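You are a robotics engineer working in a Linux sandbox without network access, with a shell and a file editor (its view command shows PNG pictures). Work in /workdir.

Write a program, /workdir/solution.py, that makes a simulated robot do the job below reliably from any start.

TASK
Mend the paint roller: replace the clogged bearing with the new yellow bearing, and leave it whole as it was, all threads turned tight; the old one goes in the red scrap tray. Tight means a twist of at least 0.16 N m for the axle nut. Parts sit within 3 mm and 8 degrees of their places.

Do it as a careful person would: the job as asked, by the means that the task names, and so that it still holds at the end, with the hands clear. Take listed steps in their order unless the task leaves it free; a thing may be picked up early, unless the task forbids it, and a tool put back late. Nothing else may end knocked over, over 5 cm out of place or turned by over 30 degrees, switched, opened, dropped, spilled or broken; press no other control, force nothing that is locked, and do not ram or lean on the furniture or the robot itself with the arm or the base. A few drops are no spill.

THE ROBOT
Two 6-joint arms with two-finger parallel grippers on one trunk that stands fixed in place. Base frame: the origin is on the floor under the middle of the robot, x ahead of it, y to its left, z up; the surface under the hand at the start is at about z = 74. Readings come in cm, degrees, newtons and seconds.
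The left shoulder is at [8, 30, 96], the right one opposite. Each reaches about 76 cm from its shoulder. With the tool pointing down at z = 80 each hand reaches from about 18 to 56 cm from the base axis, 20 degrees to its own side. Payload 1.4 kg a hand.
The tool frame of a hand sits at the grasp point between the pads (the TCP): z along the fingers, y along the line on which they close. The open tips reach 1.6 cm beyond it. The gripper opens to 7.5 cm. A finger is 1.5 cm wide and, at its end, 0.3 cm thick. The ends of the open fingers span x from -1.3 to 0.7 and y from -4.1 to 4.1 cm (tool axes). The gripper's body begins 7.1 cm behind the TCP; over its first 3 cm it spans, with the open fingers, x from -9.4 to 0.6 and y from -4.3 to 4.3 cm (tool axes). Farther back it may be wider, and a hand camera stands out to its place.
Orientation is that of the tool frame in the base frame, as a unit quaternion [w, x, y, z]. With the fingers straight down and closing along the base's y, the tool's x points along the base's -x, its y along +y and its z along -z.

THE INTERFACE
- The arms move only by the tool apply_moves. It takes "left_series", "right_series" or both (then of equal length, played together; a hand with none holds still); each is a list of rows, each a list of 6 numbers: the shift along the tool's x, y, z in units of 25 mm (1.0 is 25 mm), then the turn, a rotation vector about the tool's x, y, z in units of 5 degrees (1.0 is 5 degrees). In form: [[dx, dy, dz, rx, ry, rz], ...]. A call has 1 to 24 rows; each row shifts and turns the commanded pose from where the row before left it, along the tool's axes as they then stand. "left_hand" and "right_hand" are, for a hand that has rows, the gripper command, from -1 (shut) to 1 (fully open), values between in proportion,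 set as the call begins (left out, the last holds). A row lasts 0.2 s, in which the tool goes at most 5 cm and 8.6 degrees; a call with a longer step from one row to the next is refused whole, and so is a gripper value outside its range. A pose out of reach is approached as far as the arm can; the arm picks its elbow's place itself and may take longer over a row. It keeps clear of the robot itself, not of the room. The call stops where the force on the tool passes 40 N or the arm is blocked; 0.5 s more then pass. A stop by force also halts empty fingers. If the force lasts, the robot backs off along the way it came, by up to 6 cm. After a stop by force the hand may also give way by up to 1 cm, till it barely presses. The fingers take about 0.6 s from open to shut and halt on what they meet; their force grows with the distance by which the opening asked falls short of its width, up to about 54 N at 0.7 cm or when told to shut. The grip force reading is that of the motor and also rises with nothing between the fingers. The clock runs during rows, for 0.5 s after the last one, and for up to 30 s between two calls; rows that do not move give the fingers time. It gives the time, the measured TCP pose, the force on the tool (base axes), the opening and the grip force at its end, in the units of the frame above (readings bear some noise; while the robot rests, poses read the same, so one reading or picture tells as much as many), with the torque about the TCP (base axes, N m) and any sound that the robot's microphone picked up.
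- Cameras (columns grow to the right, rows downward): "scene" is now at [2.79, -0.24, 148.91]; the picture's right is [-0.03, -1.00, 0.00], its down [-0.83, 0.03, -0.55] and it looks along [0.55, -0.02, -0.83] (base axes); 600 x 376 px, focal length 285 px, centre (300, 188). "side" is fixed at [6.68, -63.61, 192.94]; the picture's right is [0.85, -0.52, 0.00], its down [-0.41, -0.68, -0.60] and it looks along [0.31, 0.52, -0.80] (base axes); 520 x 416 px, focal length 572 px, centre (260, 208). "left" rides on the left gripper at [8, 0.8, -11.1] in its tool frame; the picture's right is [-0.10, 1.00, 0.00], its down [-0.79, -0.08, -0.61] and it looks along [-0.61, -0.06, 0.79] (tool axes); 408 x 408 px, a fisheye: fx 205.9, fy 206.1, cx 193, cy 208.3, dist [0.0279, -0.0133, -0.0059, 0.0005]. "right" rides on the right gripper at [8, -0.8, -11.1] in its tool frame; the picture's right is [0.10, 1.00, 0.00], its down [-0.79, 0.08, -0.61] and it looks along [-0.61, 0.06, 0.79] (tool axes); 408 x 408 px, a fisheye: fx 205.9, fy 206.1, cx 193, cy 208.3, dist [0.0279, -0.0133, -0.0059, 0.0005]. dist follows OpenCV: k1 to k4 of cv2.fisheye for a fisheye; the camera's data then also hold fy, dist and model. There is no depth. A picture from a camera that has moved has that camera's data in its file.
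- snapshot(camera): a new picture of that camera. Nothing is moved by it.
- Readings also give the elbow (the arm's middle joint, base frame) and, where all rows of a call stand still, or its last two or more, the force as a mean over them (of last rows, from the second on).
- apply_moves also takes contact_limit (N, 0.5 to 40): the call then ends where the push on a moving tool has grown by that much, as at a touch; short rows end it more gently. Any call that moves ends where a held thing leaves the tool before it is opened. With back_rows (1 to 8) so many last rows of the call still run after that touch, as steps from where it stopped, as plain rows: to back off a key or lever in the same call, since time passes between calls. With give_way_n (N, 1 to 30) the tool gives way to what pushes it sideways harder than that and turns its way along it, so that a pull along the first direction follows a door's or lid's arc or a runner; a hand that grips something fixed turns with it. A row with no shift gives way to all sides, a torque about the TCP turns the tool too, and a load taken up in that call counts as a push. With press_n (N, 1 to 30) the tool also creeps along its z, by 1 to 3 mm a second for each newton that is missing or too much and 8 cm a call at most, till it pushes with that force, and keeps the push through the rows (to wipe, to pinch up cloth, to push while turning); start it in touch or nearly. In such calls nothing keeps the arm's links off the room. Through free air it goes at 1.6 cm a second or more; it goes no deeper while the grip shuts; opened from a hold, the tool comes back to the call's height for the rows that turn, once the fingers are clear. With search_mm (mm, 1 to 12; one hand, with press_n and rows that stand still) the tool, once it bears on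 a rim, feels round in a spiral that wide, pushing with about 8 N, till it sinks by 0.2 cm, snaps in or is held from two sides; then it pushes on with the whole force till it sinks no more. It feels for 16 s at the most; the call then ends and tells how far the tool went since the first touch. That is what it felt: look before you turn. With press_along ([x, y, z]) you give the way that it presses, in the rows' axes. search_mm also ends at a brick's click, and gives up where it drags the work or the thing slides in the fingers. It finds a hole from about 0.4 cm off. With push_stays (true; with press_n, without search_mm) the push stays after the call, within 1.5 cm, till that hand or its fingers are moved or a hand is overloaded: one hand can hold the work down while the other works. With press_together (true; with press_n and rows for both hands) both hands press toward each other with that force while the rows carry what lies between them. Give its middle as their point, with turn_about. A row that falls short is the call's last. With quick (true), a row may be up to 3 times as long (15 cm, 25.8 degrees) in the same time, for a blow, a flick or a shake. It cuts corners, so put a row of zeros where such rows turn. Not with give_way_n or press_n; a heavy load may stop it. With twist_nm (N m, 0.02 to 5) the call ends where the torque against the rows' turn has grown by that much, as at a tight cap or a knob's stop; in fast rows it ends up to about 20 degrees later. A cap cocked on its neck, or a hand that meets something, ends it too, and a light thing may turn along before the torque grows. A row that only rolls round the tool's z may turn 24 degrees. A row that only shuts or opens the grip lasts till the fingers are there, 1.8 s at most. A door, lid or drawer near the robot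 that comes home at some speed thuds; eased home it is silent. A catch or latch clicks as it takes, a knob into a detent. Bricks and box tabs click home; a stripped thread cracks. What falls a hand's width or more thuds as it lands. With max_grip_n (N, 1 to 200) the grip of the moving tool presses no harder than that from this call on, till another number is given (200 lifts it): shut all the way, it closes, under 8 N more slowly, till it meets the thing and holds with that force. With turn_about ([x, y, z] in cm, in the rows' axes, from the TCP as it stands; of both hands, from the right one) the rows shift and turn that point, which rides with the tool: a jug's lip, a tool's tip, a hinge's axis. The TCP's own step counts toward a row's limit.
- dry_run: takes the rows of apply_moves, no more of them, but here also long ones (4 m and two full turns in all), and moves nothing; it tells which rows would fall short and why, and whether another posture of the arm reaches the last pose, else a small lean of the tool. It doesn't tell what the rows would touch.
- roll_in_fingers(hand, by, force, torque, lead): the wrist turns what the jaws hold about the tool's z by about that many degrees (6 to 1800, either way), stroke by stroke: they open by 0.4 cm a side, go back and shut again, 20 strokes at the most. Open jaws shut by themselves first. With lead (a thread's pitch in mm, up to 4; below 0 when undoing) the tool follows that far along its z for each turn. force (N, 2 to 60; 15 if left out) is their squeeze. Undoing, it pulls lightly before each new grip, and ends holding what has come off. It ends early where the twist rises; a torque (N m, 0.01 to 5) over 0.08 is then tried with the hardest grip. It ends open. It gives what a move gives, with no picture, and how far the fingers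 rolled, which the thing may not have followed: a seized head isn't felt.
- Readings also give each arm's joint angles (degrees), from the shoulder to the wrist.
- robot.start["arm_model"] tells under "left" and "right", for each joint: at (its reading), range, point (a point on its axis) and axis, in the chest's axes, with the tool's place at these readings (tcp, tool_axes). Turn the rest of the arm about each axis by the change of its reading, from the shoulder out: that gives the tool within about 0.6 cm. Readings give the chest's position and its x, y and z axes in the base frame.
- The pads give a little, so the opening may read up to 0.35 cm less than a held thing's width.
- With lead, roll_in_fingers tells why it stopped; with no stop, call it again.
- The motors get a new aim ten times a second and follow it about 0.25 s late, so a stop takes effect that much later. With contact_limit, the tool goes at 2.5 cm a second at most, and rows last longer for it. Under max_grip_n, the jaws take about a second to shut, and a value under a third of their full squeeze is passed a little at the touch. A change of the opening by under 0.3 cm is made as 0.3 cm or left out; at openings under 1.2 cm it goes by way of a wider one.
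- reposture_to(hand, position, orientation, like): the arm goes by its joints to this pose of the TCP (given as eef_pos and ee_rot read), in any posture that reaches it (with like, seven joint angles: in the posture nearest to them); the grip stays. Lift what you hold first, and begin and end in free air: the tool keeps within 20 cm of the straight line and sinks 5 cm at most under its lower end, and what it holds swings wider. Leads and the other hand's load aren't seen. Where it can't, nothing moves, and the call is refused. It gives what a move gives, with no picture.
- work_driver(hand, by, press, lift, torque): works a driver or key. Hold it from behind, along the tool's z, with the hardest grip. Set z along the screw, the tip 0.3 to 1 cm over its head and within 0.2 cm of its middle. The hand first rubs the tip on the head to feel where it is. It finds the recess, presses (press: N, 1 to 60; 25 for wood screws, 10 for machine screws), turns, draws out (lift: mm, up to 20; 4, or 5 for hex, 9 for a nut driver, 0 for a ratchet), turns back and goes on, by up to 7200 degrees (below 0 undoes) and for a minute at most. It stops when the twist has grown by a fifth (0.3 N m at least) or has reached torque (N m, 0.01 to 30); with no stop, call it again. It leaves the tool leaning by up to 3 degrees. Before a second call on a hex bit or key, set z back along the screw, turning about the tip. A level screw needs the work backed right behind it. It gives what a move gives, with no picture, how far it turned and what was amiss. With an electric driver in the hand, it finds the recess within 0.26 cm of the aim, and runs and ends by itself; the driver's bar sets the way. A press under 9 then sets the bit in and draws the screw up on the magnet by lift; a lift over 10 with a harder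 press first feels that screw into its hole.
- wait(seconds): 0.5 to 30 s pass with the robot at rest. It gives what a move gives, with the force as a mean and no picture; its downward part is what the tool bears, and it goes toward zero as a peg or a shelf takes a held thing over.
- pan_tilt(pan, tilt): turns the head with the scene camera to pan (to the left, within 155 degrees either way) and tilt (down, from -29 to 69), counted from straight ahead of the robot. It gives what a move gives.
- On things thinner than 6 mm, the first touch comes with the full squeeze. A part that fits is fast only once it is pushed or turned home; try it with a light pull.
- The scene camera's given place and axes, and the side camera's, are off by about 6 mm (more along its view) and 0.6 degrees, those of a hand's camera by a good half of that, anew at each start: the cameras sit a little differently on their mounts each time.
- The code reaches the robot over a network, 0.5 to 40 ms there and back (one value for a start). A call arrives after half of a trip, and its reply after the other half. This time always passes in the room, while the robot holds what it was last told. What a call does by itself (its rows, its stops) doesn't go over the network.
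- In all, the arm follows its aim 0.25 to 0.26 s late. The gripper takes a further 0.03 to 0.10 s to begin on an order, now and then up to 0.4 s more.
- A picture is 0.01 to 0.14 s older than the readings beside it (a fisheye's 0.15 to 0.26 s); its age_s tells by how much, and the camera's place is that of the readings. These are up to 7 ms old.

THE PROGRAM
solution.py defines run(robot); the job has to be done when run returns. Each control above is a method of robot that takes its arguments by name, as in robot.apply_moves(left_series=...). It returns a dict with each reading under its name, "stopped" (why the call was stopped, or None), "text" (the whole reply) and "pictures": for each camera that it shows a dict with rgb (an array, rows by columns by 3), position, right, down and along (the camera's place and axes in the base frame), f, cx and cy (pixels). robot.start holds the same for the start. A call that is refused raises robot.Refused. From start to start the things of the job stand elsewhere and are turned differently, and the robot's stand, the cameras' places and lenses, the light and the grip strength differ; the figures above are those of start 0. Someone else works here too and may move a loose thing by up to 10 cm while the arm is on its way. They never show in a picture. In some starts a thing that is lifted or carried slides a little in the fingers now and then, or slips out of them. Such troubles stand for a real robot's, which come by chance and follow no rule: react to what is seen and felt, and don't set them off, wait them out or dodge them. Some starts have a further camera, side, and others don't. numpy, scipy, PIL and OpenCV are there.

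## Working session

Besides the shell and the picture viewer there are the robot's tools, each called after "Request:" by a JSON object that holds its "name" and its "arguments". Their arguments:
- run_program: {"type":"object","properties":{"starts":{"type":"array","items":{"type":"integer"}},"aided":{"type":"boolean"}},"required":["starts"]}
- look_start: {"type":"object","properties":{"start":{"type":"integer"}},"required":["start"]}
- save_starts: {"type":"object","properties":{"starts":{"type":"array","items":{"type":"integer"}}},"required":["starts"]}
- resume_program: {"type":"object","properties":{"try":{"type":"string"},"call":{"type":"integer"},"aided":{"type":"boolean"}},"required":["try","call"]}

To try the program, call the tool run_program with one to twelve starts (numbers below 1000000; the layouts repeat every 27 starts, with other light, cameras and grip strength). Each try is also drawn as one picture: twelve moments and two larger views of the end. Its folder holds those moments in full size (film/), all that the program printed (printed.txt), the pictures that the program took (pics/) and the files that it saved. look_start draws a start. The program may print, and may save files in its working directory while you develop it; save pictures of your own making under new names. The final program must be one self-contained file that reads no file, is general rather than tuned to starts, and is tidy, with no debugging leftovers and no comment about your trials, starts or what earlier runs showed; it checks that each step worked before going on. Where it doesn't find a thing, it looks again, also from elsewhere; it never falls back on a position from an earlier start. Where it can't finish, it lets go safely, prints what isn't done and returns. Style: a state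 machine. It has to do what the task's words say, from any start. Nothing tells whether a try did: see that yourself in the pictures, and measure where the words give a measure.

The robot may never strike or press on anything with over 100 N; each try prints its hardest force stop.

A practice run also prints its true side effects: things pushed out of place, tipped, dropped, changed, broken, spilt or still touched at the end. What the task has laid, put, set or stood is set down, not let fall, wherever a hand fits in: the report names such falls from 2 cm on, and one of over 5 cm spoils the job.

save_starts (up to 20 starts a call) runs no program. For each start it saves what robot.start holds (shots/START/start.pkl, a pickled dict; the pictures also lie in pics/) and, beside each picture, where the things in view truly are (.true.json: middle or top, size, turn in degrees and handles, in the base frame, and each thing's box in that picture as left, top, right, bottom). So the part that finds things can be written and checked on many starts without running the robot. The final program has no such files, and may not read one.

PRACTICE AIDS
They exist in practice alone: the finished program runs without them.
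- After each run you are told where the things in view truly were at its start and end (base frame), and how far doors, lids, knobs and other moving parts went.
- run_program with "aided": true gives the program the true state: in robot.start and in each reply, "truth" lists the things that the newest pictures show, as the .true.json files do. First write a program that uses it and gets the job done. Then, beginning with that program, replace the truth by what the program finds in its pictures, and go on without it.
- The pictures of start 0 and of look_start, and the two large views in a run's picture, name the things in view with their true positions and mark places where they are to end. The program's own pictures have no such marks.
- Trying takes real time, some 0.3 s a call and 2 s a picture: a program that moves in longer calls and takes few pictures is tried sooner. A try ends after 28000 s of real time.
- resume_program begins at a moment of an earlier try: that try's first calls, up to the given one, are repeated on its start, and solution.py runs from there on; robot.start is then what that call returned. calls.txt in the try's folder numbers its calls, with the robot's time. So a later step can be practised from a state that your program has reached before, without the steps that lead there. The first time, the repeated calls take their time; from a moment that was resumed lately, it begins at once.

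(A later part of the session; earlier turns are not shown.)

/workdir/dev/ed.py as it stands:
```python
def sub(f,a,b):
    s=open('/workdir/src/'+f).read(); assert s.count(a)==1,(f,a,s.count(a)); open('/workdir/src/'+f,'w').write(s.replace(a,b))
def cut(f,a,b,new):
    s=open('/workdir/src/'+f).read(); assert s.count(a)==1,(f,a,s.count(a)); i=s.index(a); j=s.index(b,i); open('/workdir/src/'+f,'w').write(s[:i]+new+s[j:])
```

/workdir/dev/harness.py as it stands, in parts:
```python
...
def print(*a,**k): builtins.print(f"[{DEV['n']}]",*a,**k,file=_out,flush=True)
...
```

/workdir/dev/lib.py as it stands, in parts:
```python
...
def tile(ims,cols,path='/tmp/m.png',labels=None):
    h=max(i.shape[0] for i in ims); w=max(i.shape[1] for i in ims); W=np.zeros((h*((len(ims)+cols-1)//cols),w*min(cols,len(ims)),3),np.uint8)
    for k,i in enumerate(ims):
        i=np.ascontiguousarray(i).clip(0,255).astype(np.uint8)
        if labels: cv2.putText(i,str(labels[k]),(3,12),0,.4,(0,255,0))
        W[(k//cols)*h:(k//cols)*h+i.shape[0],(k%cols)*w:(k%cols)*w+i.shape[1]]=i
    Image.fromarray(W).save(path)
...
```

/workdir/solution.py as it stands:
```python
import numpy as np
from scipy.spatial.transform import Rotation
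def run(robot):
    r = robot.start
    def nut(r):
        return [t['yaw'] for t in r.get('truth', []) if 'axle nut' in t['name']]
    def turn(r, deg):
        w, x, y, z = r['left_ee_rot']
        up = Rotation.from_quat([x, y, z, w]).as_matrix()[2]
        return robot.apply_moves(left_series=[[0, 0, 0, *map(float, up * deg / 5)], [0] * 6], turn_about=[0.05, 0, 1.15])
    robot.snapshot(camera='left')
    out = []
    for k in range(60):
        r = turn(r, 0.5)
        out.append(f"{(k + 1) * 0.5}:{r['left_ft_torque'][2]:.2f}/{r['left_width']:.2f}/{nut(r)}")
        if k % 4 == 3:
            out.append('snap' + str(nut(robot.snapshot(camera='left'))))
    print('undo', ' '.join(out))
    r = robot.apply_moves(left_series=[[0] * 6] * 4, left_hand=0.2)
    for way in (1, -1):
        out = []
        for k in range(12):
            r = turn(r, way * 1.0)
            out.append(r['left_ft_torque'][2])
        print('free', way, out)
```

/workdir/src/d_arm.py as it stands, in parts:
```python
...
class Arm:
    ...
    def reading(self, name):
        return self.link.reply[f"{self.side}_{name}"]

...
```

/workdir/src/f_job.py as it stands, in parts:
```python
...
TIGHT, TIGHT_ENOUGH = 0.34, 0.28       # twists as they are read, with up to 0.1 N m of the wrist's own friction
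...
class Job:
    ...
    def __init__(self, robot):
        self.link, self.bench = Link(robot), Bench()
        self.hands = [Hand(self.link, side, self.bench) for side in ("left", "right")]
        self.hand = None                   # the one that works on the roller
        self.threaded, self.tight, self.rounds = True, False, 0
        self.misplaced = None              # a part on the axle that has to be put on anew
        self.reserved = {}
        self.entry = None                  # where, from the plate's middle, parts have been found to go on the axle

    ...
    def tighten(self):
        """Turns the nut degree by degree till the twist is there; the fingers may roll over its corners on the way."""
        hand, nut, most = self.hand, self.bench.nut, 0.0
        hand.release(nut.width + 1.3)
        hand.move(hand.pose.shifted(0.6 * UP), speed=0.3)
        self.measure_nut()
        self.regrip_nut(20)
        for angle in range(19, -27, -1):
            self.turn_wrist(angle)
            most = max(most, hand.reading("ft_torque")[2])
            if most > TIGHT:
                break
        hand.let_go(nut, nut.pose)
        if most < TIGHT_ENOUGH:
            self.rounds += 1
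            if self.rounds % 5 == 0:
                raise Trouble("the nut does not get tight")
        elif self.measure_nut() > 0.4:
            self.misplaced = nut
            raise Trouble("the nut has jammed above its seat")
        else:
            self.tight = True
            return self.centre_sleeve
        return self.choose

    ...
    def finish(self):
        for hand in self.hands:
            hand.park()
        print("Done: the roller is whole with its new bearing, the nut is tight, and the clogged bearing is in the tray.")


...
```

Request:
{"name": "resume_program", "arguments": {"try": "044_start305", "call": 734, "aided": true}}

```text
start 305: the program ran to its end; ended at 1292 s after 101 calls; force stops 0; side effects: none; picture: runs/046_start305/film.png
truly, at the start (base frame, cm): new yellow bearing middle [42.9, 15.9, 75.7], turned -112.0 degrees; short roller sleeve middle [43.0, 28.0, 83.3], turned -90.0 degrees; black end bearing middle [43.0, 28.0, 88.3], turned -90.0 degrees; axle nut middle [43.0, 28.0, 89.7], turned -90.0 degrees; clogged bearing middle [43.0, 28.0, 78.7], turned -90.0 degrees; roller scrap top [51.0, -23.5, 75.3], turned -90.0 degrees; red scrap tray middle [51.0, -23.5, 76.0], turned -90.0 degrees; roller work board middle [52.0, 2.0, 74.4], turned -90.0 degrees
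truly, at the end (base frame, cm): new yellow bearing middle [43.0, 28.0, 78.7], turned 178.0 degrees; short roller sleeve middle [43.0, 28.1, 83.3], turned -93.0 degrees; black end bearing middle [43.0, 28.0, 88.3], turned -71.0 degrees; axle nut middle [43.0, 28.0, 89.7], turned -177.0 degrees; clogged bearing middle [39.4, -0.2, 75.7], turned -78.0 degrees; roller scrap top [51.0, -23.5, 75.3], turned -90.0 degrees; clamped roller frame middle [50.8, 28.0, 82.6], turned -90.0 degrees; roller work board middle [52.0, 2.0, 74.4], turned -90.0 degrees; green touch-up pot middle [74.7, 29.0, 77.5], turned -90.0 degrees; wax pot middle [74.7, 37.0, 77.1], turned -90.0 degrees; red scrap tray middle [51.0, -23.5, 76.0], turned -90.0 degrees; orange touch-up pot middle [84.7, 29.0, 77.5], turned -90.0 degrees; blue touch-up pot middle [84.7, 37.0, 77.5], turned -90.0 degrees
undo 0.5:0.04/2.49/[154.0] 1.0:-0.06/2.49/[154.0] 1.5:-0.13/2.49/[154.0] 2.0:-0.13/2.49/[154.0] snap[154.0] 2.5:-0.15/2.49/[154.0] 3.0:-0.23/2.49/[155.0] 3.5:-0.26/2.49/[155.0] 4.0:-0.33/2.49/[155.0] snap[155.0] 4.5:-0.37/2.49/[155.0] 5.0:-0.34/2.49/[155.0] 5.5:-0.34/2.49/[156.0] 6.0:-0.34/2.49/[156.0] snap[156.0] 6.5:-0.35/2.49/[157.0] 7.0:-0.34/2.49/[157.0] 7.5:-0.34/2.49/[158.0] 8.0:-0.32/2.49/[158.0] snap[158.0] 8.5:-0.34/2.49/[159.0] 9.0:-0.28/2.49/[159.0] 9.5:-0.33/2.49/[160.0] 10.0:-0.35/2.49/[160.0] snap[160.0] 10.5:-0.34/2.49/[161.0] 11.0:-0.32/2.49/[161.0] 11.5:-0.33/2.49/[162.0] 12.0:-0.34/2.49/[162.0] snap[162.0] 12.5:-0.34/2.49/[163.0] 13.0:-0.32/2.49/[164.0] 13.5:-0.28/2.49/[164.0] 14.0:-0.31/2.49/[164.0] snap[164.0] 14.5:-0.32/2.49/[165.0] 15.0:-0.33/2.49/[166.0] 15.5:-0.33/2.49/[166.0] 16.0:-0.26/2.49/[167.0] snap[167.0] 16.5:-0.29/2.49/[167.0] 17.0:-0.30/2.49/[168.0] 17.5:-0.28/2.49/[168.0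] 18.0:-0.27/2.49/[169.0] snap[169.0] 18.5:-0.23/2.49/[169.0] 19.0:-0.22/2.49/[170.0] 19.5:-0.26/2.49/[171.0] 20.0:-0.21/2.49/[171.0] snap[171.0] 20.5:-0.22/2.49/[172.0] 21.0:-0.19/2.49/[172.0] 21.5:-0.22/2.49/[173.0] 22.0:-0.22/2.49/[173.0] snap[173.0] 22.5:-0.23/2.49/[174.0] 23.0:-0.19/2.49/[174.0] 23.5:-0.17/2.49/[175.0] 24.0:-0.18/2.49/[175.0] snap[175.0] 24.5:-0.15/2.49/[176.0] 25.0:-0.23/2.49/[176.0] 25.5:-0.15/2.49/[177.0] 26.0:-0.19/2.49/[178.0] snap[178.0] 26.5:-0.18/2.49/[178.0] 27.0:-0.17/2.49/[178.0] 27.5:-0.13/2.49/[179.0] 28.0:-0.16/2.49/[180.0] snap[180.0] 28.5:-0.16/2.49/[-179.0] 29.0:-0.16/2.49/[-179.0] 29.5:-0.11/2.49/[-178.0] 30.0:-0.01/2.49/[-177.0] snap[-177.0]
free 1 [-0.04, -0.03, -0.04, -0.06, -0.02, -0.03, -0.02, 0.01, -0.05, -0.05, -0.08, 0.0]
free -1 [0.01, 0.0, 0.03, 0.03, 0.05, 0.0, 0.04, 0.08, 0.06, 0.07, 0.04, 0.05]
```

```bash
cd /workdir && python3 - <<'E'
exec(open('/workdir/dev/ed.py').read())
sub('f_job.py','''        self.threaded, self.tight, self.rounds = True, False, 0
''','''        self.threaded, self.tight, self.twist, self.rounds = True, False, 0.0, 0
''')
sub('f_job.py','''        hand, nut, most = self.hand, self.bench.nut, 0.0
''','''        hand, nut, self.twist = self.hand, self.bench.nut, 0.0
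''')
sub('f_job.py','''            most = max(most, hand.reading("ft_torque")[2])
            if most > TIGHT:
''','''            self.twist = max(self.twist, hand.reading("ft_torque")[2])
            if self.twist > TIGHT:
''')
sub('f_job.py','''        if most < TIGHT_ENOUGH:''','''        if self.twist < TIGHT_ENOUGH:''')
sub('f_job.py','''        print("Done: the roller is whole with its new bearing, the nut is tight, and the clogged bearing is in the tray.")''',
'''        print(f"Done: the roller is whole with its new bearing, its nut is tight ({self.twist:.2f} N m),",
              "and the clogged bearing is in the tray.")''')
E
timeout 500 python3 dev/mock.py 12 2>&1 | tail -3 | cut -c1-250; cat src/*.py > solution.py && python3 -m py_compile solution.py && mkdir -p old/src_047 && cp src/*.py old/src_047/; grep -n "most" solution.py | head
```

```text
OK  12 None [] right 504 calls 18s r:nut>8,-20 r:end>13,-14 r:sle>15,-23 r:clo>4,-14 r:clo>8,-52 DONE | 0.4 3.0 3.5 12.9 14.0
243:    """How far along each normal the image falls most steeply, and where there is such an edge.
573:    """Whether a fit has found its part; a glint may take most of the colour from one with a clear outline."""
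898:        """Goes through joint readings, one a row, leading each joint by most of its friction."""
907:        """Goes through true poses along straight lines, by `speed` cm a row at the most."""
```

Request:
{"name": "run_program", "arguments": {"starts": [412,413,414,415,416,417,418,419,420,421,423,424], "aided": false}}

```text
start 412: the program ran to its end; ended at 1255 s after 772 calls; force stops 0; side effects: none; picture: runs/047_start412/film.png
truly, at the start (base frame, cm): new yellow bearing middle [52.2, 12.8, 75.7], turned -102.0 degrees; short roller sleeve middle [48.0, 23.0, 83.3], turned -90.0 degrees; black end bearing middle [48.0, 23.0, 88.3], turned -90.0 degrees; axle nut middle [48.0, 23.0, 89.7], turned -90.0 degrees; clogged bearing middle [48.0, 23.0, 78.7], turned -90.0 degrees; roller scrap top [56.0, -28.5, 75.3], turned -90.0 degrees; red scrap tray middle [56.0, -28.5, 76.0], turned -90.0 degrees; clamped roller frame middle [55.7, 23.0, 82.6], turned -90.0 degrees; roller work board middle [57.0, -3.0, 74.4], turned -90.0 degrees; wax pot middle [79.7, 32.0, 77.1], turned -90.0 degrees; green touch-up pot middle [79.7, 24.0, 77.5], turned -90.0 degrees
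truly, at the end (base frame, cm): new yellow bearing middle [48.0, 23.0, 78.7], turned 99.0 degrees; short roller sleeve middle [47.9, 23.0, 83.3], turned -97.0 degrees; black end bearing middle [48.0, 23.0, 88.3], turned -78.0 degrees; axle nut middle [48.0, 23.0, 89.7], turned 146.0 degrees; clogged bearing middle [55.9, -28.8, 76.1], turned 57.0 degrees; roller scrap top [56.0, -28.5, 75.3], turned -90.0 degrees; red scrap tray middle [56.0, -28.5, 76.0], turned -90.0 degrees; clamped roller frame middle [55.7, 23.0, 82.6], turned -90.0 degrees
Done: the roller is whole with its new bearing, its nut is tight (0.35 N m), and the clogged bearing is in the tray.

start 413: the program ran to its end; ended at 1313 s after 831 calls; force stops 0; side effects: none; picture: runs/047_start413/film.png
truly, at the start (base frame, cm): new yellow bearing middle [42.9, 15.9, 75.7], turned -112.0 degrees; short roller sleeve middle [43.0, 28.0, 83.3], turned -90.0 degrees; black end bearing middle [43.0, 28.0, 88.3], turned -90.0 degrees; axle nut middle [43.0, 28.0, 89.7], turned -90.0 degrees; clogged bearing middle [43.0, 28.0, 78.7], turned -90.0 degrees; roller scrap top [51.0, -23.5, 75.3], turned -90.0 degrees; red scrap tray middle [51.0, -23.5, 76.0], turned -90.0 degrees; roller work board middle [52.0, 2.0, 74.4], turned -90.0 degrees
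truly, at the end (base frame, cm): new yellow bearing middle [43.0, 28.0, 78.7], turned 173.0 degrees; short roller sleeve middle [43.0, 28.0, 83.3], turned -89.0 degrees; black end bearing middle [43.0, 28.0, 88.4], turned -74.0 degrees; axle nut middle [43.0, 28.0, 89.7], turned -153.0 degrees; clogged bearing middle [51.1, -23.7, 76.1], turned -112.0 degrees; roller scrap top [51.0, -23.5, 75.3], turned -90.0 degrees; red scrap tray middle [51.0, -23.5, 76.0], turned -90.0 degrees
Done: the roller is whole with its new bearing, its nut is tight (0.46 N m), and the clogged bearing is in the tray.

start 414: the program ran to its end; ended at 1288 s after 802 calls; force stops 0; side effects: none; picture: runs/047_start414/film.png
truly, at the start (base frame, cm): new yellow bearing middle [45.6, 15.8, 75.7], turned -175.0 degrees; short roller sleeve middle [43.0, 28.0, 83.3], turned -90.0 degrees; black end bearing middle [43.0, 28.0, 88.3], turned -90.0 degrees; axle nut middle [43.0, 28.0, 89.7], turned -90.0 degrees; clogged bearing middle [43.0, 28.0, 78.7], turned -90.0 degrees; roller scrap top [51.0, -23.5, 75.3], turned -90.0 degrees; red scrap tray middle [51.0, -23.5, 76.0], turned -90.0 degrees; roller work board middle [52.0, 2.0, 74.4], turned -90.0 degrees
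truly, at the end (base frame, cm): new yellow bearing middle [43.0, 28.0, 78.7], turned 135.0 degrees; short roller sleeve middle [43.0, 27.9, 83.3], turned -107.0 degrees; black end bearing middle [43.1, 28.0, 88.3], turned -72.0 degrees; axle nut middle [43.0, 28.0, 89.7], turned -146.0 degrees; clogged bearing middle [50.2, -23.7, 76.1], turned -99.0 degrees; roller scrap top [51.0, -23.5, 75.3], turned -90.0 degrees; red scrap tray middle [51.0, -23.5, 76.0], turned -90.0 degrees
Trouble: the clogged bearing is not where it was.
Done: the roller is whole with its new bearing, its nut is tight (0.37 N m), and the clogged bearing is in the tray.

start 415: the program ran to its end; ended at 1335 s after 861 calls; force stops 0; side effects: none; picture: runs/047_start415/film.png
truly, at the start (base frame, cm): new yellow bearing middle [43.2, 0.7, 75.7], turned 127.0 degrees; short roller sleeve middle [43.0, 23.0, 83.3], turned -90.0 degrees; black end bearing middle [43.0, 23.0, 88.3], turned -90.0 degrees; axle nut middle [43.0, 23.0, 89.7], turned -90.0 degrees; clogged bearing middle [43.0, 23.0, 78.7], turned -90.0 degrees; roller scrap top [51.0, -28.5, 75.3], turned -90.0 degrees; red scrap tray middle [51.0, -28.5, 76.0], turned -90.0 degrees; clamped roller frame middle [50.7, 23.0, 82.6], turned -90.0 degrees; roller work board middle [52.0, -3.0, 74.4], turned -90.0 degrees; wax pot middle [74.7, 32.0, 77.1], turned -90.0 degrees; green touch-up pot middle [74.7, 24.0, 77.5], turned -90.0 degrees
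truly, at the end (base frame, cm): new yellow bearing middle [43.0, 23.0, 78.7], turned 128.0 degrees; short roller sleeve middle [42.8, 23.0, 83.3], turned -84.0 degrees; black end bearing middle [42.9, 23.0, 88.3], turned -78.0 degrees; axle nut middle [43.0, 22.9, 89.7], turned -153.0 degrees; clogged bearing middle [51.1, -28.8, 76.1], turned -141.0 degrees; roller scrap top [51.0, -28.5, 75.3], turned -90.0 degrees; red scrap tray middle [51.0, -28.5, 76.0], turned -90.0 degrees; clamped roller frame middle [50.7, 23.0, 82.6], turned -90.0 degrees
Trouble: the left arm was stopped: stopped in row 5 (left hand): the held thing left the tool; the commanded pose is now the measured one.
Done: the roller is whole with its new bearing, its nut is tight (0.39 N m), and the clogged bearing is in the tray.

start 416: the program ran to its end; ended at 1263 s after 768 calls; force stops 0; side effects: none; picture: runs/047_start416/film.png
truly, at the start (base frame, cm): new yellow bearing middle [49.4, 22.6, 75.7], turned 21.0 degrees; short roller sleeve middle [48.0, 33.0, 83.3], turned -90.0 degrees; black end bearing middle [48.0, 33.0, 88.3], turned -90.0 degrees; axle nut middle [48.0, 33.0, 89.7], turned -90.0 degrees; clogged bearing middle [48.0, 33.0, 78.7], turned -90.0 degrees; roller scrap top [56.0, -18.5, 75.3], turned -90.0 degrees; red scrap tray middle [56.0, -18.5, 76.0], turned -90.0 degrees; roller work board middle [57.0, 7.0, 74.4], turned -90.0 degrees
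truly, at the end (base frame, cm): new yellow bearing middle [48.0, 33.1, 78.7], turned -102.0 degrees; short roller sleeve middle [48.0, 33.0, 83.3], turned -86.0 degrees; black end bearing middle [48.0, 33.1, 88.3], turned -108.0 degrees; axle nut middle [48.0, 33.0, 89.7], turned -135.0 degrees; clogged bearing middle [55.4, -18.6, 76.1], turned 4.0 degrees; roller scrap top [56.0, -18.5, 75.3], turned -90.0 degrees; red scrap tray middle [56.0, -18.5, 76.0], turned -90.0 degrees
Done: the roller is whole with its new bearing, its nut is tight (0.36 N m), and the clogged bearing is in the tray.

start 417: the program ran to its end; ended at 1672 s after 1076 calls; force stops 0; side effects: none; picture: runs/047_start417/film.png
truly, at the start (base frame, cm): new yellow bearing middle [27.6, -20.5, 75.7], turned -169.0 degrees; short roller sleeve middle [43.1, -10.6, 83.3], turned -135.0 degrees; black end bearing middle [43.1, -10.6, 88.3], turned -135.0 degrees; axle nut middle [43.1, -10.6, 89.7], turned -135.0 degrees; clogged bearing middle [43.1, -10.6, 78.7], turned -135.0 degrees; roller scrap top [12.4, -52.7, 75.3], turned -135.0 degrees; roller work board middle [31.1, -35.4, 74.4], turned -135.0 degrees; clamped roller frame middle [48.6, -16.1, 82.6], turned -135.0 degrees; green touch-up pot middle [66.3, -32.3, 77.5], turned -135.0 degrees; wax pot middle [71.9, -26.7, 77.1], turned -135.0 degrees; roller leaflet middle [51.7, -62.2, 87.3], turned -131.0 degrees; orange touch-up pot middle [73.3, -39.4, 77.5], turned -135.0 degrees; red scrap tray middle [12.4, -52.7, 76.0], turned -135.0 degrees; touch-up goods board middle [76.2, -36.6, 74.4], turned -135.0 degrees; blue touch-up pot middle [79.0, -33.7, 77.5], turned -135.0 degrees;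 filler stick middle [80.4, -46.5, 79.3], turned -135.0 degrees
truly, at the end (base frame, cm): new yellow bearing middle [43.1, -10.6, 78.7], turned -38.0 degrees; short roller sleeve middle [43.2, -10.6, 83.3], turned -132.0 degrees; black end bearing middle [43.2, -10.6, 88.3], turned 154.0 degrees; axle nut middle [43.2, -10.6, 89.7], turned -125.0 degrees; clogged bearing middle [12.4, -52.7, 76.1], turned -33.0 degrees; roller scrap top [12.4, -52.7, 75.3], turned -135.0 degrees; roller work board middle [31.1, -35.4, 74.4], turned -135.0 degrees; roller leaflet middle [51.7, -62.2, 87.3], turned -131.0 degrees; red scrap tray middle [12.4, -52.7, 76.0], turned -135.0 degrees; clamped roller frame middle [48.7, -16.1, 82.6], turned -135.0 degrees; green touch-up pot middle [66.3, -32.3, 77.5], turned -135.0 degrees
Trouble: the end bearing is not where it was.
Done: the roller is whole with its new bearing, its nut is tight (0.51 N m), and the clogged bearing is in the tray.

start 418: the program ran to its end; ended at 1455 s after 946 calls; force stops 0; side effects: none; picture: runs/047_start418/film.png
truly, at the start (base frame, cm): new yellow bearing middle [29.1, -16.9, 75.7], turned 135.0 degrees; short roller sleeve middle [46.7, -7.1, 83.3], turned -135.0 degrees; black end bearing middle [46.7, -7.1, 88.3], turned -135.0 degrees; axle nut middle [46.7, -7.1, 89.7], turned -135.0 degrees; clogged bearing middle [46.7, -7.1, 78.7], turned -135.0 degrees; roller scrap top [15.9, -49.1, 75.3], turned -135.0 degrees; roller work board middle [34.6, -31.8, 74.4], turned -135.0 degrees; clamped roller frame middle [52.1, -12.6, 82.6], turned -135.0 degrees; roller leaflet middle [54.3, -58.8, 87.3], turned -129.0 degrees; green touch-up pot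 middle [69.8, -28.8, 77.5], turned -135.0 degrees; red scrap tray middle [15.9, -49.1, 76.0], turned -135.0 degrees; wax pot middle [75.4, -23.1, 77.1], turned -135.0 degrees; orange touch-up pot middle [76.9, -35.9, 77.5], turned -135.0 degrees; touch-up goods board middle [79.7, -33.0, 74.4], turned -135.0 degrees; blue touch-up pot middle [82.5, -30.2, 77.5], turned -135.0 degrees
truly, at the end (base frame, cm): new yellow bearing middle [46.6, -7.0, 78.7], turned -152.0 degrees; short roller sleeve middle [46.7, -7.1, 83.3], turned -143.0 degrees; black end bearing middle [46.6, -7.0, 88.4], turned -90.0 degrees; axle nut middle [46.6, -7.0, 89.7], turned -128.0 degrees; clogged bearing middle [16.0, -49.2, 76.1], turned -163.0 degrees; roller scrap top [15.9, -49.1, 75.3], turned -135.0 degrees; red scrap tray middle [15.9, -49.1, 76.0], turned -135.0 degrees; roller leaflet middle [54.3, -58.8, 87.3], turned -129.0 degrees; roller work board middle [34.6, -31.8, 74.4], turned -135.0 degrees; yellow duster middle [30.6, -84.6, 76.3], its own corners [[28.9, -72.7, 74.1], [25.1, -80.7, 74.1], [18.1, -86.6, 74.6], [38.4, -85.7, 74.1]], 26% lying open; clamped roller frame middle [52.1, -12.5, 82.6], turned -135.0 degrees
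Done: the roller is whole with its new bearing, its nut is tight (0.39 N m), and the clogged bearing is in the tray.

start 419: the program ran to its end; ended at 1635 s after 1208 calls; force stops 0; side effects: roller end on the floor; roller worn was dropped, not set down; picture: runs/047_start419/film.png
truly, at the start (base frame, cm): new yellow bearing middle [49.5, 10.9, 75.7], turned 29.0 degrees; short roller sleeve middle [48.0, 23.0, 83.3], turned -90.0 degrees; black end bearing middle [48.0, 23.0, 88.3], turned -90.0 degrees; axle nut middle [48.0, 23.0, 89.7], turned -90.0 degrees; clogged bearing middle [48.0, 23.0, 78.7], turned -90.0 degrees; roller scrap top [56.0, -28.5, 75.3], turned -90.0 degrees; red scrap tray middle [56.0, -28.5, 76.0], turned -90.0 degrees; clamped roller frame middle [55.7, 23.0, 82.6], turned -90.0 degrees; roller work board middle [57.0, -3.0, 74.4], turned -90.0 degrees; wax pot middle [79.7, 32.0, 77.1], turned -90.0 degrees; green touch-up pot middle [79.7, 24.0, 77.5], turned -90.0 degrees
truly, at the end (base frame, cm): new yellow bearing middle [48.1, 23.0, 78.7], turned 7.0 degrees; orange roller core middle [48.1, 23.0, 83.4], turned -114.0 degrees; short roller sleeve middle [48.1, 22.8, 83.3], turned -114.0 degrees; black end bearing middle [38.3, 9.2, 0.5], turned 73.0 degrees; axle nut middle [53.1, 36.3, 74.7], turned -142.0 degrees; clogged bearing middle [43.1, 0.3, 75.7], turned -90.0 degrees; roller scrap top [56.0, -28.5, 75.3], turned -90.0 degrees; red scrap tray middle [56.0, -28.5, 76.0], turned -90.0 degrees; clamped roller frame middle [55.8, 23.0, 82.6], turned -90.0 degrees
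Trouble: the left arm was stopped: stopped in row 13 (left hand): the held thing left the tool; the commanded pose is now the measured one.
Trouble: apply_moves was refused: row 1 steps farther than a row can; nothing moved.
Trouble: apply_moves was refused: row 1 steps farther than a row can; nothing moved.
Trouble: apply_moves was refused: row 1 steps farther than a row can; nothing moved.
Trouble: apply_moves was refused: row 1 steps farther than a row can; nothing moved.
Trouble: apply_moves was refused: row 1 steps farther than a row can; nothing moved.
Trouble: apply_moves was refused: row 1 steps farther than a row can; nothing moved.
Trouble: the end bearing is nowhere in sight.
Trouble: the left hand cannot get at the end bearing.
Trouble: the end bearing is nowhere in sight.
Trouble: the left hand cannot get at the end bearing.
Trouble: the left hand cannot get at the end bearing.
Trouble: the left hand cannot get at the end bearing.
Not done: the end bearing is not on the axle; the nut is not on the axle; the nut is not tightened; the clogged bearing is not in the tray

start 420: the program ran to its end; ended at 1391 s after 864 calls; force stops 0; side effects: roller end on the floor; roller worn was dropped, not set down; picture: runs/047_start420/film.png
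truly, at the start (base frame, cm): new yellow bearing middle [39.8, 6.5, 75.7], turned -14.0 degrees; short roller sleeve middle [43.0, 23.0, 83.3], turned -90.0 degrees; black end bearing middle [43.0, 23.0, 88.3], turned -90.0 degrees; axle nut middle [43.0, 23.0, 89.7], turned -90.0 degrees; clogged bearing middle [43.0, 23.0, 78.7], turned -90.0 degrees; roller scrap top [51.0, -28.5, 75.3], turned -90.0 degrees; red scrap tray middle [51.0, -28.5, 76.0], turned -90.0 degrees; clamped roller frame middle [50.7, 23.0, 82.6], turned -90.0 degrees; roller work board middle [52.0, -3.0, 74.4], turned -90.0 degrees; wax pot middle [74.7, 32.0, 77.1], turned -90.0 degrees; green touch-up pot middle [74.7, 24.0, 77.5], turned -90.0 degrees
truly, at the end (base frame, cm): new yellow bearing middle [39.8, 6.5, 75.7], turned -14.0 degrees; orange roller core middle [52.8, 13.1, 79.9], turned -87.0 degrees; short roller sleeve middle [52.8, 12.9, 79.8], turned -86.0 degrees; black end bearing middle [34.8, 43.3, 0.5], turned 109.0 degrees; axle nut middle [46.1, 9.9, 75.6], turned -151.0 degrees; clogged bearing middle [37.6, -0.6, 75.7], turned -88.0 degrees; roller scrap top [51.0, -28.5, 75.3], turned -90.0 degrees; red scrap tray middle [51.0, -28.5, 76.0], turned -90.0 degrees; clamped roller frame middle [50.8, 23.0, 82.6], turned -90.0 degrees
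Trouble: the left arm was stopped: stopped in row 14 (left hand): the held thing left the tool; the commanded pose is now the measured one.
Trouble: the end bearing is nowhere in sight.
Trouble: the end bearing is nowhere in sight.
Trouble: the end bearing is nowhere in sight.
Trouble: the end bearing is nowhere in sight.
Trouble: the end bearing is nowhere in sight.
Trouble: the end bearing is nowhere in sight.
Trouble: the end bearing is nowhere in sight.
Trouble: apply_moves was refused: row 1 steps farther than a row can; nothing moved.
Trouble: apply_moves was refused: row 1 steps farther than a row can; nothing moved.
Trouble: apply_moves was refused: row 1 steps farther than a row can; nothing moved.
Trouble: apply_moves was refused: row 1 steps farther than a row can; nothing moved.
Trouble: apply_moves was refused: row 1 steps farther than a row can; nothing moved.
Not done: the new bearing is not on the axle; the sleeve is not on the axle; the end bearing is not on the axle; the nut is not on the axle; the nut is not tightened; the clogged bearing is not in the tray

start 421: the program ran to its end; ended at 1416 s after 913 calls; force stops 0; side effects: none; picture: runs/047_start421/film.png
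truly, at the start (base frame, cm): new yellow bearing middle [48.0, -2.5, 75.7], turned 119.0 degrees; short roller sleeve middle [48.0, 18.0, 83.3], turned -90.0 degrees; black end bearing middle [48.0, 18.0, 88.3], turned -90.0 degrees; axle nut middle [48.0, 18.0, 89.7], turned -90.0 degrees; clogged bearing middle [48.0, 18.0, 78.7], turned -90.0 degrees; roller scrap top [56.0, -33.5, 75.3], turned -90.0 degrees; red scrap tray middle [56.0, -33.5, 76.0], turned -90.0 degrees; clamped roller frame middle [55.7, 18.0, 82.6], turned -90.0 degrees; roller work board middle [57.0, -8.0, 74.4], turned -90.0 degrees; wax pot middle [79.7, 27.0, 77.1], turned -90.0 degrees; green touch-up pot middle [79.7, 19.0, 77.5], turned -90.0 degrees
truly, at the end (base frame, cm): new yellow bearing middle [48.1, 18.0, 78.7], turned 141.0 degrees; short roller sleeve middle [47.9, 18.0, 83.3], turned -98.0 degrees; black end bearing middle [48.0, 18.0, 88.4], turned -83.0 degrees; axle nut middle [48.0, 18.0, 89.7], turned -147.0 degrees; clogged bearing middle [56.5, -33.6, 76.1], turned 27.0 degrees; roller scrap top [56.0, -33.5, 75.3], turned -90.0 degrees; red scrap tray middle [56.0, -33.5, 76.0], turned -90.0 degrees; clamped roller frame middle [55.8, 18.0, 82.6], turned -90.0 degrees
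Trouble: the new bearing is not where it was.
Done: the roller is whole with its new bearing, its nut is tight (0.45 N m), and the clogged bearing is in the tray.

start 423: the program ran to its end; ended at 1318 s after 843 calls; force stops 0; side effects: none; picture: runs/047_start423/film.png
truly, at the start (base frame, cm): new yellow bearing middle [43.1, 8.5, 75.7], turned -60.0 degrees; short roller sleeve middle [48.0, 28.0, 83.3], turned -90.0 degrees; black end bearing middle [48.0, 28.0, 88.3], turned -90.0 degrees; axle nut middle [48.0, 28.0, 89.7], turned -90.0 degrees; clogged bearing middle [48.0, 28.0, 78.7], turned -90.0 degrees; roller scrap top [56.0, -23.5, 75.3], turned -90.0 degrees; red scrap tray middle [56.0, -23.5, 76.0], turned -90.0 degrees; roller work board middle [57.0, 2.0, 74.4], turned -90.0 degrees
truly, at the end (base frame, cm): new yellow bearing middle [48.0, 28.0, 78.7], turned -92.0 degrees; short roller sleeve middle [47.9, 27.9, 83.3], turned -86.0 degrees; black end bearing middle [48.0, 28.0, 88.3], turned -71.0 degrees; axle nut middle [48.0, 28.0, 89.7], turned -140.0 degrees; clogged bearing middle [56.0, -23.8, 76.1], turned -87.0 degrees; roller scrap top [56.0, -23.5, 75.3], turned -90.0 degrees; red scrap tray middle [56.0, -23.5, 76.0], turned -90.0 degrees
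Done: the roller is whole with its new bearing, its nut is tight (0.41 N m), and the clogged bearing is in the tray.

start 424: the program ran to its end; ended at 1298 s after 832 calls; force stops 0; side effects: none; picture: runs/047_start424/film.png
truly, at the start (base frame, cm): new yellow bearing middle [48.7, 10.9, 75.7], turned 167.0 degrees; short roller sleeve middle [48.0, 28.0, 83.3], turned -90.0 degrees; black end bearing middle [48.0, 28.0, 88.3], turned -90.0 degrees; axle nut middle [48.0, 28.0, 89.7], turned -90.0 degrees; clogged bearing middle [48.0, 28.0, 78.7], turned -90.0 degrees; roller scrap top [56.0, -23.5, 75.3], turned -90.0 degrees; red scrap tray middle [56.0, -23.5, 76.0], turned -90.0 degrees; roller work board middle [57.0, 2.0, 74.4], turned -90.0 degrees
truly, at the end (base frame, cm): new yellow bearing middle [48.0, 28.0, 78.7], turned 163.0 degrees; short roller sleeve middle [47.9, 27.9, 83.3], turned -113.0 degrees; black end bearing middle [48.0, 28.0, 88.3], turned -71.0 degrees; axle nut middle [48.0, 28.0, 89.7], turned -151.0 degrees; clogged bearing middle [55.7, -24.2, 76.1], turned 38.0 degrees; roller scrap top [56.0, -23.5, 75.3], turned -90.0 degrees; red scrap tray middle [56.0, -23.5, 76.0], turned -90.0 degrees
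Trouble: the left arm was stopped: stopped in row 8 (left hand): the held thing left the tool; the commanded pose is now the measured one.
Done: the roller is whole with its new bearing, its nut is tight (0.37 N m), and the clogged bearing is in the tray.
```

View /workdir/runs/047_start420/film.png

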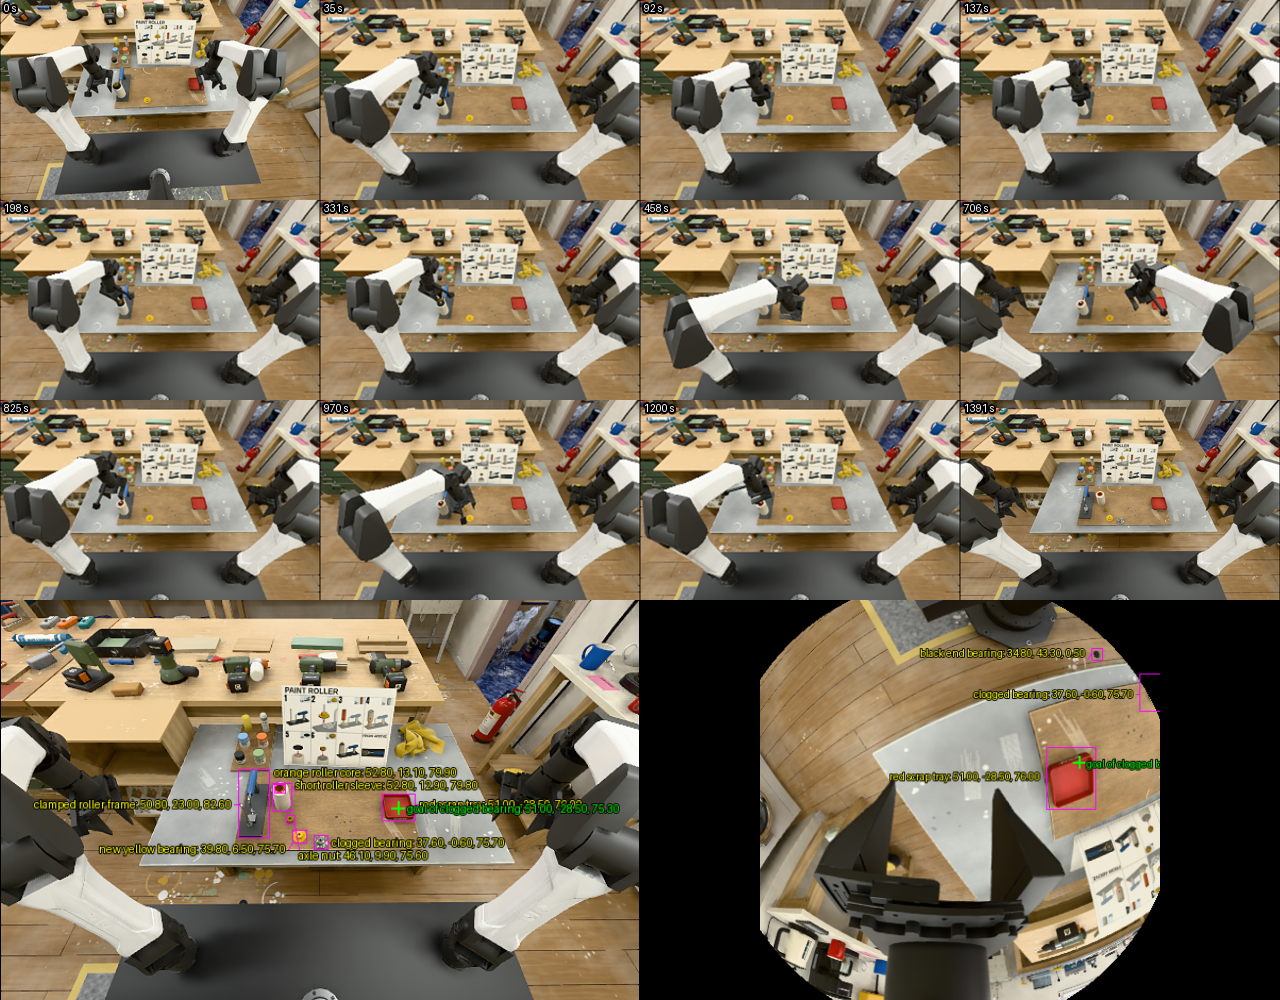

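```bash
cd /workdir
for s in 419 420; do ls runs/047_start$s/pics | wc -l; ls runs/047_start$s/pics | sed -n '1,3p;$p'; grep -v "apply_moves$\|wait$\|snapshot$" runs/047_start$s/calls.txt | head -20 | cut -c1-200; done; ls runs/047_start420/film; cat runs/047_start420/pics/$(ls runs/047_start420/pics | grep json | sed -n 20p) | head -c 600; cat dev/rp.py
```

```text
420
000_left.json
000_left.png
000_right.json
998_left.png
5 9.3 s pan_tilt
214 395.9 s reposture_to
369 628.6 s reposture_to
373 631.5 s reposture_to
375 632.9 s reposture_to
377 634.4 s reposture_to
379 635.8 s reposture_to
381 637.3 s reposture_to
383 638.8 s reposture_to
385 640.2 s reposture_to
387 641.7 s reposture_to
389 643.1 s reposture_to
391 644.6 s reposture_to
393 646.0 s reposture_to
395 647.5 s reposture_to
397 649.0 s reposture_to
399 650.5 s reposture_to
401 652.5 s reposture_to
405 655.1 s reposture_to
407 656.5 s reposture_to
420
000_left.json
000_left.png
000_right.json
910_left.png
5 9.3 s pan_tilt
205 391.0 s reposture_to
818 1341.6 s reposture_to
820 1343.8 s reposture_to
824 1346.5 s reposture_to
826 1348.4 s reposture_to
830 1351.0 s reposture_to
832 1353.0 s reposture_to
836 1355.6 s reposture_to
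838 1357.6 s reposture_to
842 1360.2 s reposture_to
844 1362.1 s reposture_to
848 1364.7 s reposture_to
00_0s.png
01_35s.png
02_92s.png
03_137s.png
04_198s.png
05_331s.png
06_458s.png
07_706s.png
08_825s.png
09_970s.png
10_1200s.png
11_1391s.png
{"position": [38.46, 14.48, 103.33], "right": [-0.8518, 0.5216, 0.0471], "down": [0.3858, 0.5639, 0.7303], "along": [0.3543, 0.6403, -0.6815], "f": 205.9, "cx": 193.0, "cy": 208.3, "fy": 206.1, "dist": [0.0279, -0.0133, -0.0059, 0.0005], "model": "fisheye", "age_s": 0.18}# rp.py: replay(run, upto, setup) runs a run's own program on its logged replies; setup(G) may patch it
import sys,pickle,os
class Done(BaseException): pass
def replay(run,upto,setup):
    d='/workdir/runs/'+run; L=pickle.load(open(d+'/log.pkl','rb')); calls=[x for x in L['log'] if x[0]=='call']
    os.makedirs('/tmp/rp',exist_ok=True); os.chdir('/tmp/rp')
    G={'__name__':'sol'}; exec(open(d+'/solution.py').read(),G)
    class R:
        start=L['start']; n=0
        class Refused(Exception): pass
        def __getattr__(s,name):
            def f(**k):
                if s.n>=min(upto,len(calls)): raise Done
                x=calls[s.n]; assert x[1]==name,(s.n,name,x[1]); s.n+=1; return x[3]
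            return f
    r=R()
    if 'truth' in r.start: G['DEV']['B']=G['true_board'](r.start)
    job=G['Job'](r); setup(G,r,job)
    try: job.run()
    except Done: pass
    return G,job
```

```bash
cd /workdir && for s in 045_start409 047_start415 047_start424; do echo $s $(grep reposture runs/$s/calls.txt | tr '\n' ' '); done; sed -n '196,208p' runs/047_start420/calls.txt | tr '\n' ';'; echo; ls runs/047_start420/pics | grep png | awk -F_ '$1>180 && $1<240' | tr '\n' ' '; echo;  ls runs/047_start419/pics | grep png | awk -F_ '$1>185 && $1<240' | tr '\n' ' '; echo; grep -n "left the tool" runs/0[34]*/out.txt | grep -v Trouble | cut -c1-110 | head -40
```

```text
045_start409 765 1249.8 s reposture_to
047_start415 321 555.1 s reposture_to 329 563.0 s reposture_to
047_start424 269 484.1 s reposture_to 736 1168.2 s reposture_to
196 377.2 s apply_moves;197 379.9 s apply_moves;198 380.6 s apply_moves;199 381.7 s wait;200 381.7 s snapshot;201 384.1 s apply_moves;202 385.1 s wait;203 385.2 s snapshot;204 390.3 s apply_moves;205 391.0 s reposture_to;206 392.0 s apply_moves;207 393.5 s apply_moves;208 396.1 s apply_moves;
189_left.png 197_left.png 202_left.png 207_left.png 212_left.png 217_left.png 224_left.png 228_left.png 235_left.png 238_left.png 
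203_left.png 212_left.png 216_left.png 221_left.png 226_left.png 231_left.png 237_left.png 
runs/032_start27/out.txt:450:[683] STOPPED stopped in row 24 (left hand): the held thing left the tool; the co
runs/032_start28/out.txt:438:[688] STOPPED stopped in row 16 (left hand): the held thing left the tool; the co
runs/032_start33/out.txt:426:[615] STOPPED stopped in row 3 (left hand): the held thing left the tool; the com
runs/032_start34/out.txt:426:[688] STOPPED stopped in row 4 (left hand): the held thing left the tool; the com
runs/035_start40/out.txt:550:[1057] STOPPED stopped in row 21 (right hand): the held thing left the tool; the 
runs/035_start41/out.txt:442:[745] STOPPED stopped in row 24 (left hand): the held thing left the tool; the co
runs/035_start44/out.txt:422:[597] STOPPED stopped in row 24 (left hand): the held thing left the tool; the co
runs/035_start50/out.txt:324:[566] STOPPED stopped in row 7 (left hand): the held thing left the tool; the com
runs/035_start50/out.txt:589:[1026] STOPPED stopped in row 4 (left hand): the held thing left the tool; the co
runs/035_start57/out.txt:1008:[1403] STOPPED stopped in row 7 (left hand): the held thing left the tool; the c
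runs/035_start57/out.txt:1045:[1471] STOPPED stopped in row 1 (right hand): the held thing left the tool; the 
runs/035_start66/out.txt:235:[413] STOPPED stopped in row 3 (right hand): the held thing left the tool; the co
runs/035_start67/out.txt:464:[945] STOPPED stopped in row 24 (right hand): the held thing left the tool; the c
runs/036_start41/out.txt:432:[711] STOPPED stopped in row 6 (left hand): the held thing left the tool; the com
runs/036_start44/out.txt:440:[685] STOPPED stopped in row 21 (left hand): the held thing left the tool; the co
runs/036_start49/out.txt:425:[700] STOPPED stopped in row 23 (left hand): the held thing left the tool; the co
runs/036_start53/out.txt:451:[762] STOPPED stopped in row 16 (left hand): the held thing left the tool; the co
runs/036_start66/out.txt:588:[1081] STOPPED stopped in row 19 (right hand): the held thing left the tool; the 
runs/036_start93/out.txt:420:[671] STOPPED stopped in row 20 (right hand): the held thing left the tool; the c
runs/043_start234/out.txt:425:[669] STOPPED stopped in row 3 (left hand): the held thing left the tool; the co
runs/043_start236/out.txt:447:[667] STOPPED stopped in row 24 (left hand): the held thing left the tool; the c
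runs/043_start241/out.txt:415:[567] STOPPED stopped in row 3 (left hand): the held thing left the tool; the co
runs/043_start241/out.txt:605:[843] STOPPED stopped in row 21 (left hand): the held thing left the tool; the c
runs/043_start278/out.txt:424:[636] STOPPED stopped in row 24 (left hand): the held thing left the tool; the c
runs/044_start300/out.txt:435:[766] STOPPED stopped in row 23 (left hand): the held thing left the tool; the c
runs/044_start304/out.txt:425:[730] STOPPED stopped in row 8 (left hand): the held thing left the tool; the co
runs/044_start305/out.txt:435:[713] STOPPED stopped in row 18 (left hand): the held thing left the tool; the c
runs/044_start310/out.txt:462:[900] STOPPED stopped in row 24 (right hand): the held thing left the tool; the 
runs/044_start313/out.txt:491:[829] STOPPED stopped in row 8 (left hand): the held thing left the tool; the co
runs/044_start320/out.txt:208:[348] STOPPED stopped in row 2 (left hand): the held thing left the tool; the co
runs/044_start322/out.txt:301:[475] STOPPED stopped in row 1 (left hand): the held thing left the tool; the co
```

```bash
cd /workdir && python3 - <<'E'
exec(open('/workdir/dev/lib.py').read())
ims=[];lab=[]
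for run,ks in (('047_start420',(202,207,212,217)),('047_start419',(212,216,221,226))):
    for k in ks:
        ims.append(np.array(Image.open(f'runs/{run}/pics/{k}_left.png').convert('RGB').resize((340,340)))); lab.append(f'{run[-3:]}:{k}')
tile(ims,4,labels=lab)
E
sed -n '205,216p' runs/047_start419/calls.txt | tr '\n' ';'; for x in "044_start322 296 304" "044_start320 200 212" "035_start50 318 326" "035_start66 228 238" "043_start241 408 417"; do set -- $x; echo "== $1"; sed -n "$2,$3p" runs/$1/out.txt | cut -c1-170; done
```

```text
205 382.3 s apply_moves;206 385.0 s apply_moves;207 385.7 s apply_moves;208 386.8 s wait;209 386.8 s snapshot;210 389.2 s apply_moves;211 390.2 s wait;212 390.2 s snapshot;213 395.1 s apply_moves;214 395.9 s reposture_to;215 396.8 s apply_moves;216 398.3 s apply_moves;== 044_start322
[463]  slip_over [-0.14 -0.01] 15.25 -18.133531502622255
[464]     after carry part [-0.12 -0.12 15.36] lag [ 0.2 -1.6  1.1 -0.9 -0.2  0.2] F [6.0, -0.1, 0.5] T [0.04, 0.06, -0.06] w 4.26 17.0
[464]   align [-0.1  -0.02 15.55] 0.06 3
[470]       settle 6 calls [0.02 0.11 0.19] -> [ 0.   -0.03 -0.03] 0.8 deg
[472]      fit end bearing [-0.16 -0.1  15.63] tilt 0.5 moved [-0.01  0.    0.01] agree 0.96 col 0.95 | err [-0.16  0.11  0.08] tilt 0 foot 15.5
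[475] STOPPED stopped in row 1 (left hand): the held thing left the tool; the commanded pose is now the measured one
[476] Trouble: the left arm was stopped: stopped in row 1 (left hand): the held thing left the tool; the commanded pose is now the measured one.
[477]    TRUE clogged bearing [ -3.9 -16.2   0.8] tilt 0 foot 0.0 | believed [ -3.93 -16.04   0.  ]
[477]    TRUE new bearing [0.  0.  3.8] tilt 0 foot 3.0 | believed [ 0.04 -0.    3.  ]
== 044_start320
[336]   park
[336]   approach new bearing -12 0.0
[337]    travel [  3.82 -19.37   4.81]
[340]      fit new bearing [  3.88 -18.94  -0.  ] tilt 0.1 moved [-0.16  0.24 -0.  ] agree 1.00 col 1.00 | err [-0.02  0.16  0.05] tilt 0 foot 0.0
[344]      fit new bearing [  3.89 -18.98   0.01] tilt 0.2 moved [ 0.   -0.04  0.01] agree 1.00 col 1.00 | err [-0.01  0.12  0.06] tilt 0 foot 0.0
[345]       settle 1 calls [ 0.07 -0.17 -0.37] -> [ 0.02  0.06 -0.2 ] 0.5 deg
[347]       settle 1 calls [-0.01 -0.06 -0.28] -> [0.07 0.03 0.01] 0.3 deg
[347]     = approach True
[348] STOPPED stopped in row 2 (left hand): the held thing left the tool; the commanded pose is now the measured one
[350]     after shut tcp [  3.58 -19.28   2.45] lag [-0.1  0.  -0.  -0.1 -0.  -0.1] F [2.1, -1.3, -0.1] T [-0.03, 0.0, -0.02] w 2.41 15.4
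[352]      fit new bearing [  3.83 -18.95   0.02] tilt 0.1 moved [-0.06  0.03  0.02] agree 0.86 col 1.00 | err [-0.07  0.05 -0.03] tilt 0 foot 0.0
[353]     after carry part [  4.04 -19.06   2.9 ] lag [ 0.2 -0.6  0.2 -0.  -0.1  0.3] F [7.6, -5.6, -1.6] T [0.09, 0.05, -0.04] w 2.41 16.1
[355]      fit new bearing [  3.93 -19.03   2.77] tilt 0.7 moved [0.04 0.04 0.05] agree 1.00 col 1.00 | err [0.02 0.16 0.02] tilt 0 foot 2.7
== 035_start50
[558]     = approach True
[560]     after shut tcp [  1.82 -11.92   2.06] lag [ 0.  -0.1 -0.2  0.4 -0.   0.1] F [-2.2, 0.9, -1.1] T [-0.01, 0.03, -0.06] w 2.45 16.1
[562]      fit nut [  1.86 -12.19   0.01] tilt 0.0 moved [ 0.02 -0.15  0.01] agree 0.92 col 0.87 | err [-0.04  0.11 -0.04] tilt 0 foot 0.0
[563]     after carry part [  1.51 -11.83   2.04] lag [-0.2 -0.9 -1.1  0.7 -0.  -0.2] F [-3.9, 1.2, -2.6] T [-0.01, -0.07, 0.01] w 2.45 16.5
[565]      fit nut [  1.52 -11.82   2.11] tilt 0.7 moved [-0.    0.    0.01] agree 1.00 col 0.89 | err [-0.07  0.08  0.06] tilt 1 foot 2.1
[565]  travel [-0.16  0.1  18.77]
[566] STOPPED stopped in row 7 (left hand): the held thing left the tool; the commanded pose is now the measured one
[566] Trouble: the left arm was stopped: stopped in row 7 (left hand): the held thing left the tool; the commanded pose is now the measured one.
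[567]    TRUE clogged bearing [ -4.  -23.    0.8] tilt 0 foot 0.0 | believed [ -4.01 -22.89   0.  ]
== 035_start66
[396]    travel [ -3.45 -17.12   4.81]
[399]    low board agreement 0.56
[399]      fit new bearing [ -3.84 -17.08  -0.02] tilt 0.1 moved [-0.16 -0.14 -0.02] agree 0.89 col 1.00 | err [0.03 0.01 0.03] tilt 0 foot 0.0
[403]    low board agreement 0.59
[403]      fit new bearing [ -3.92 -17.2   -0.02] tilt 0.1 moved [-0.08 -0.12 -0.02] agree 0.95 col 1.00 | err [0.09 0.03 0.03] tilt 0 foot 0.0
[412]       settle 8 calls [0.99 0.9  0.34] -> [0.66 0.8  0.49] 7.9 deg
[412]     = approach True
[413] STOPPED stopped in row 3 (right hand): the held thing left the tool; the commanded pose is now the measured one
[414]     after shut tcp [ -4.45 -18.     2.6 ] lag [ 0.1 -0.1  0.  -0.  -0.   0.1] F [-0.2, -0.5, 0.4] T [0.04, 0.0, 0.01] w 2.47 15.7
[416]    low board agreement 0.53
[416]      fit new bearing [ -4.33 -17.85  -0.02] tilt 0.1 moved [-0.41 -0.65 -0.02] agree 0.85 col 1.00 | err [ 0.11  0.09 -0.07] tilt 0 foot 0.0
== 043_start241
[552]    travel [-5.14 -7.91  4.24]
[555]      fit end bearing [-5.02 -7.97  0.01] tilt 0.1 moved [0.02 0.05 0.01] agree 0.97 col 0.89 | err [-0.02  0.13  0.06] tilt 0 foot 0.0
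[559]      fit end bearing [-5.01 -7.96  0.01] tilt 0.1 moved [0.01 0.01 0.01] agree 1.00 col 0.82 | err [-0.01  0.14  0.06] tilt 0 foot 0.0
[562]       settle 2 calls [-0.07 -0.04 -0.3 ] -> [-0.    0.03 -0.05] 0.2 deg
[562]     = approach True
[564]     after shut tcp [-5.06 -7.94  2.35] lag [-0.  -0.1  0.1 -0.2 -0.   0. ] F [-2.4, 1.3, -0.5] T [0.0, -0.04, -0.04] w 4.25 16.7
[566]      fit end bearing [-4.8  -7.97  0.01] tilt 0.0 moved [ 0.21 -0.02  0.01] agree 0.13 col 0.61 | err [-0.6   0.83  0.06] tilt 0 foot 0.0
[567] STOPPED stopped in row 3 (left hand): the held thing left the tool; the commanded pose is now the measured one
[568] Trouble: the left arm was stopped: stopped in row 3 (left hand): the held thing left the tool; the commanded pose is now the measured one.
[569]    TRUE clogged bearing [ -4.  -15.    0.8] tilt 0 foot 0.0 | believed [ -4.12 -14.9    0.  ]
```

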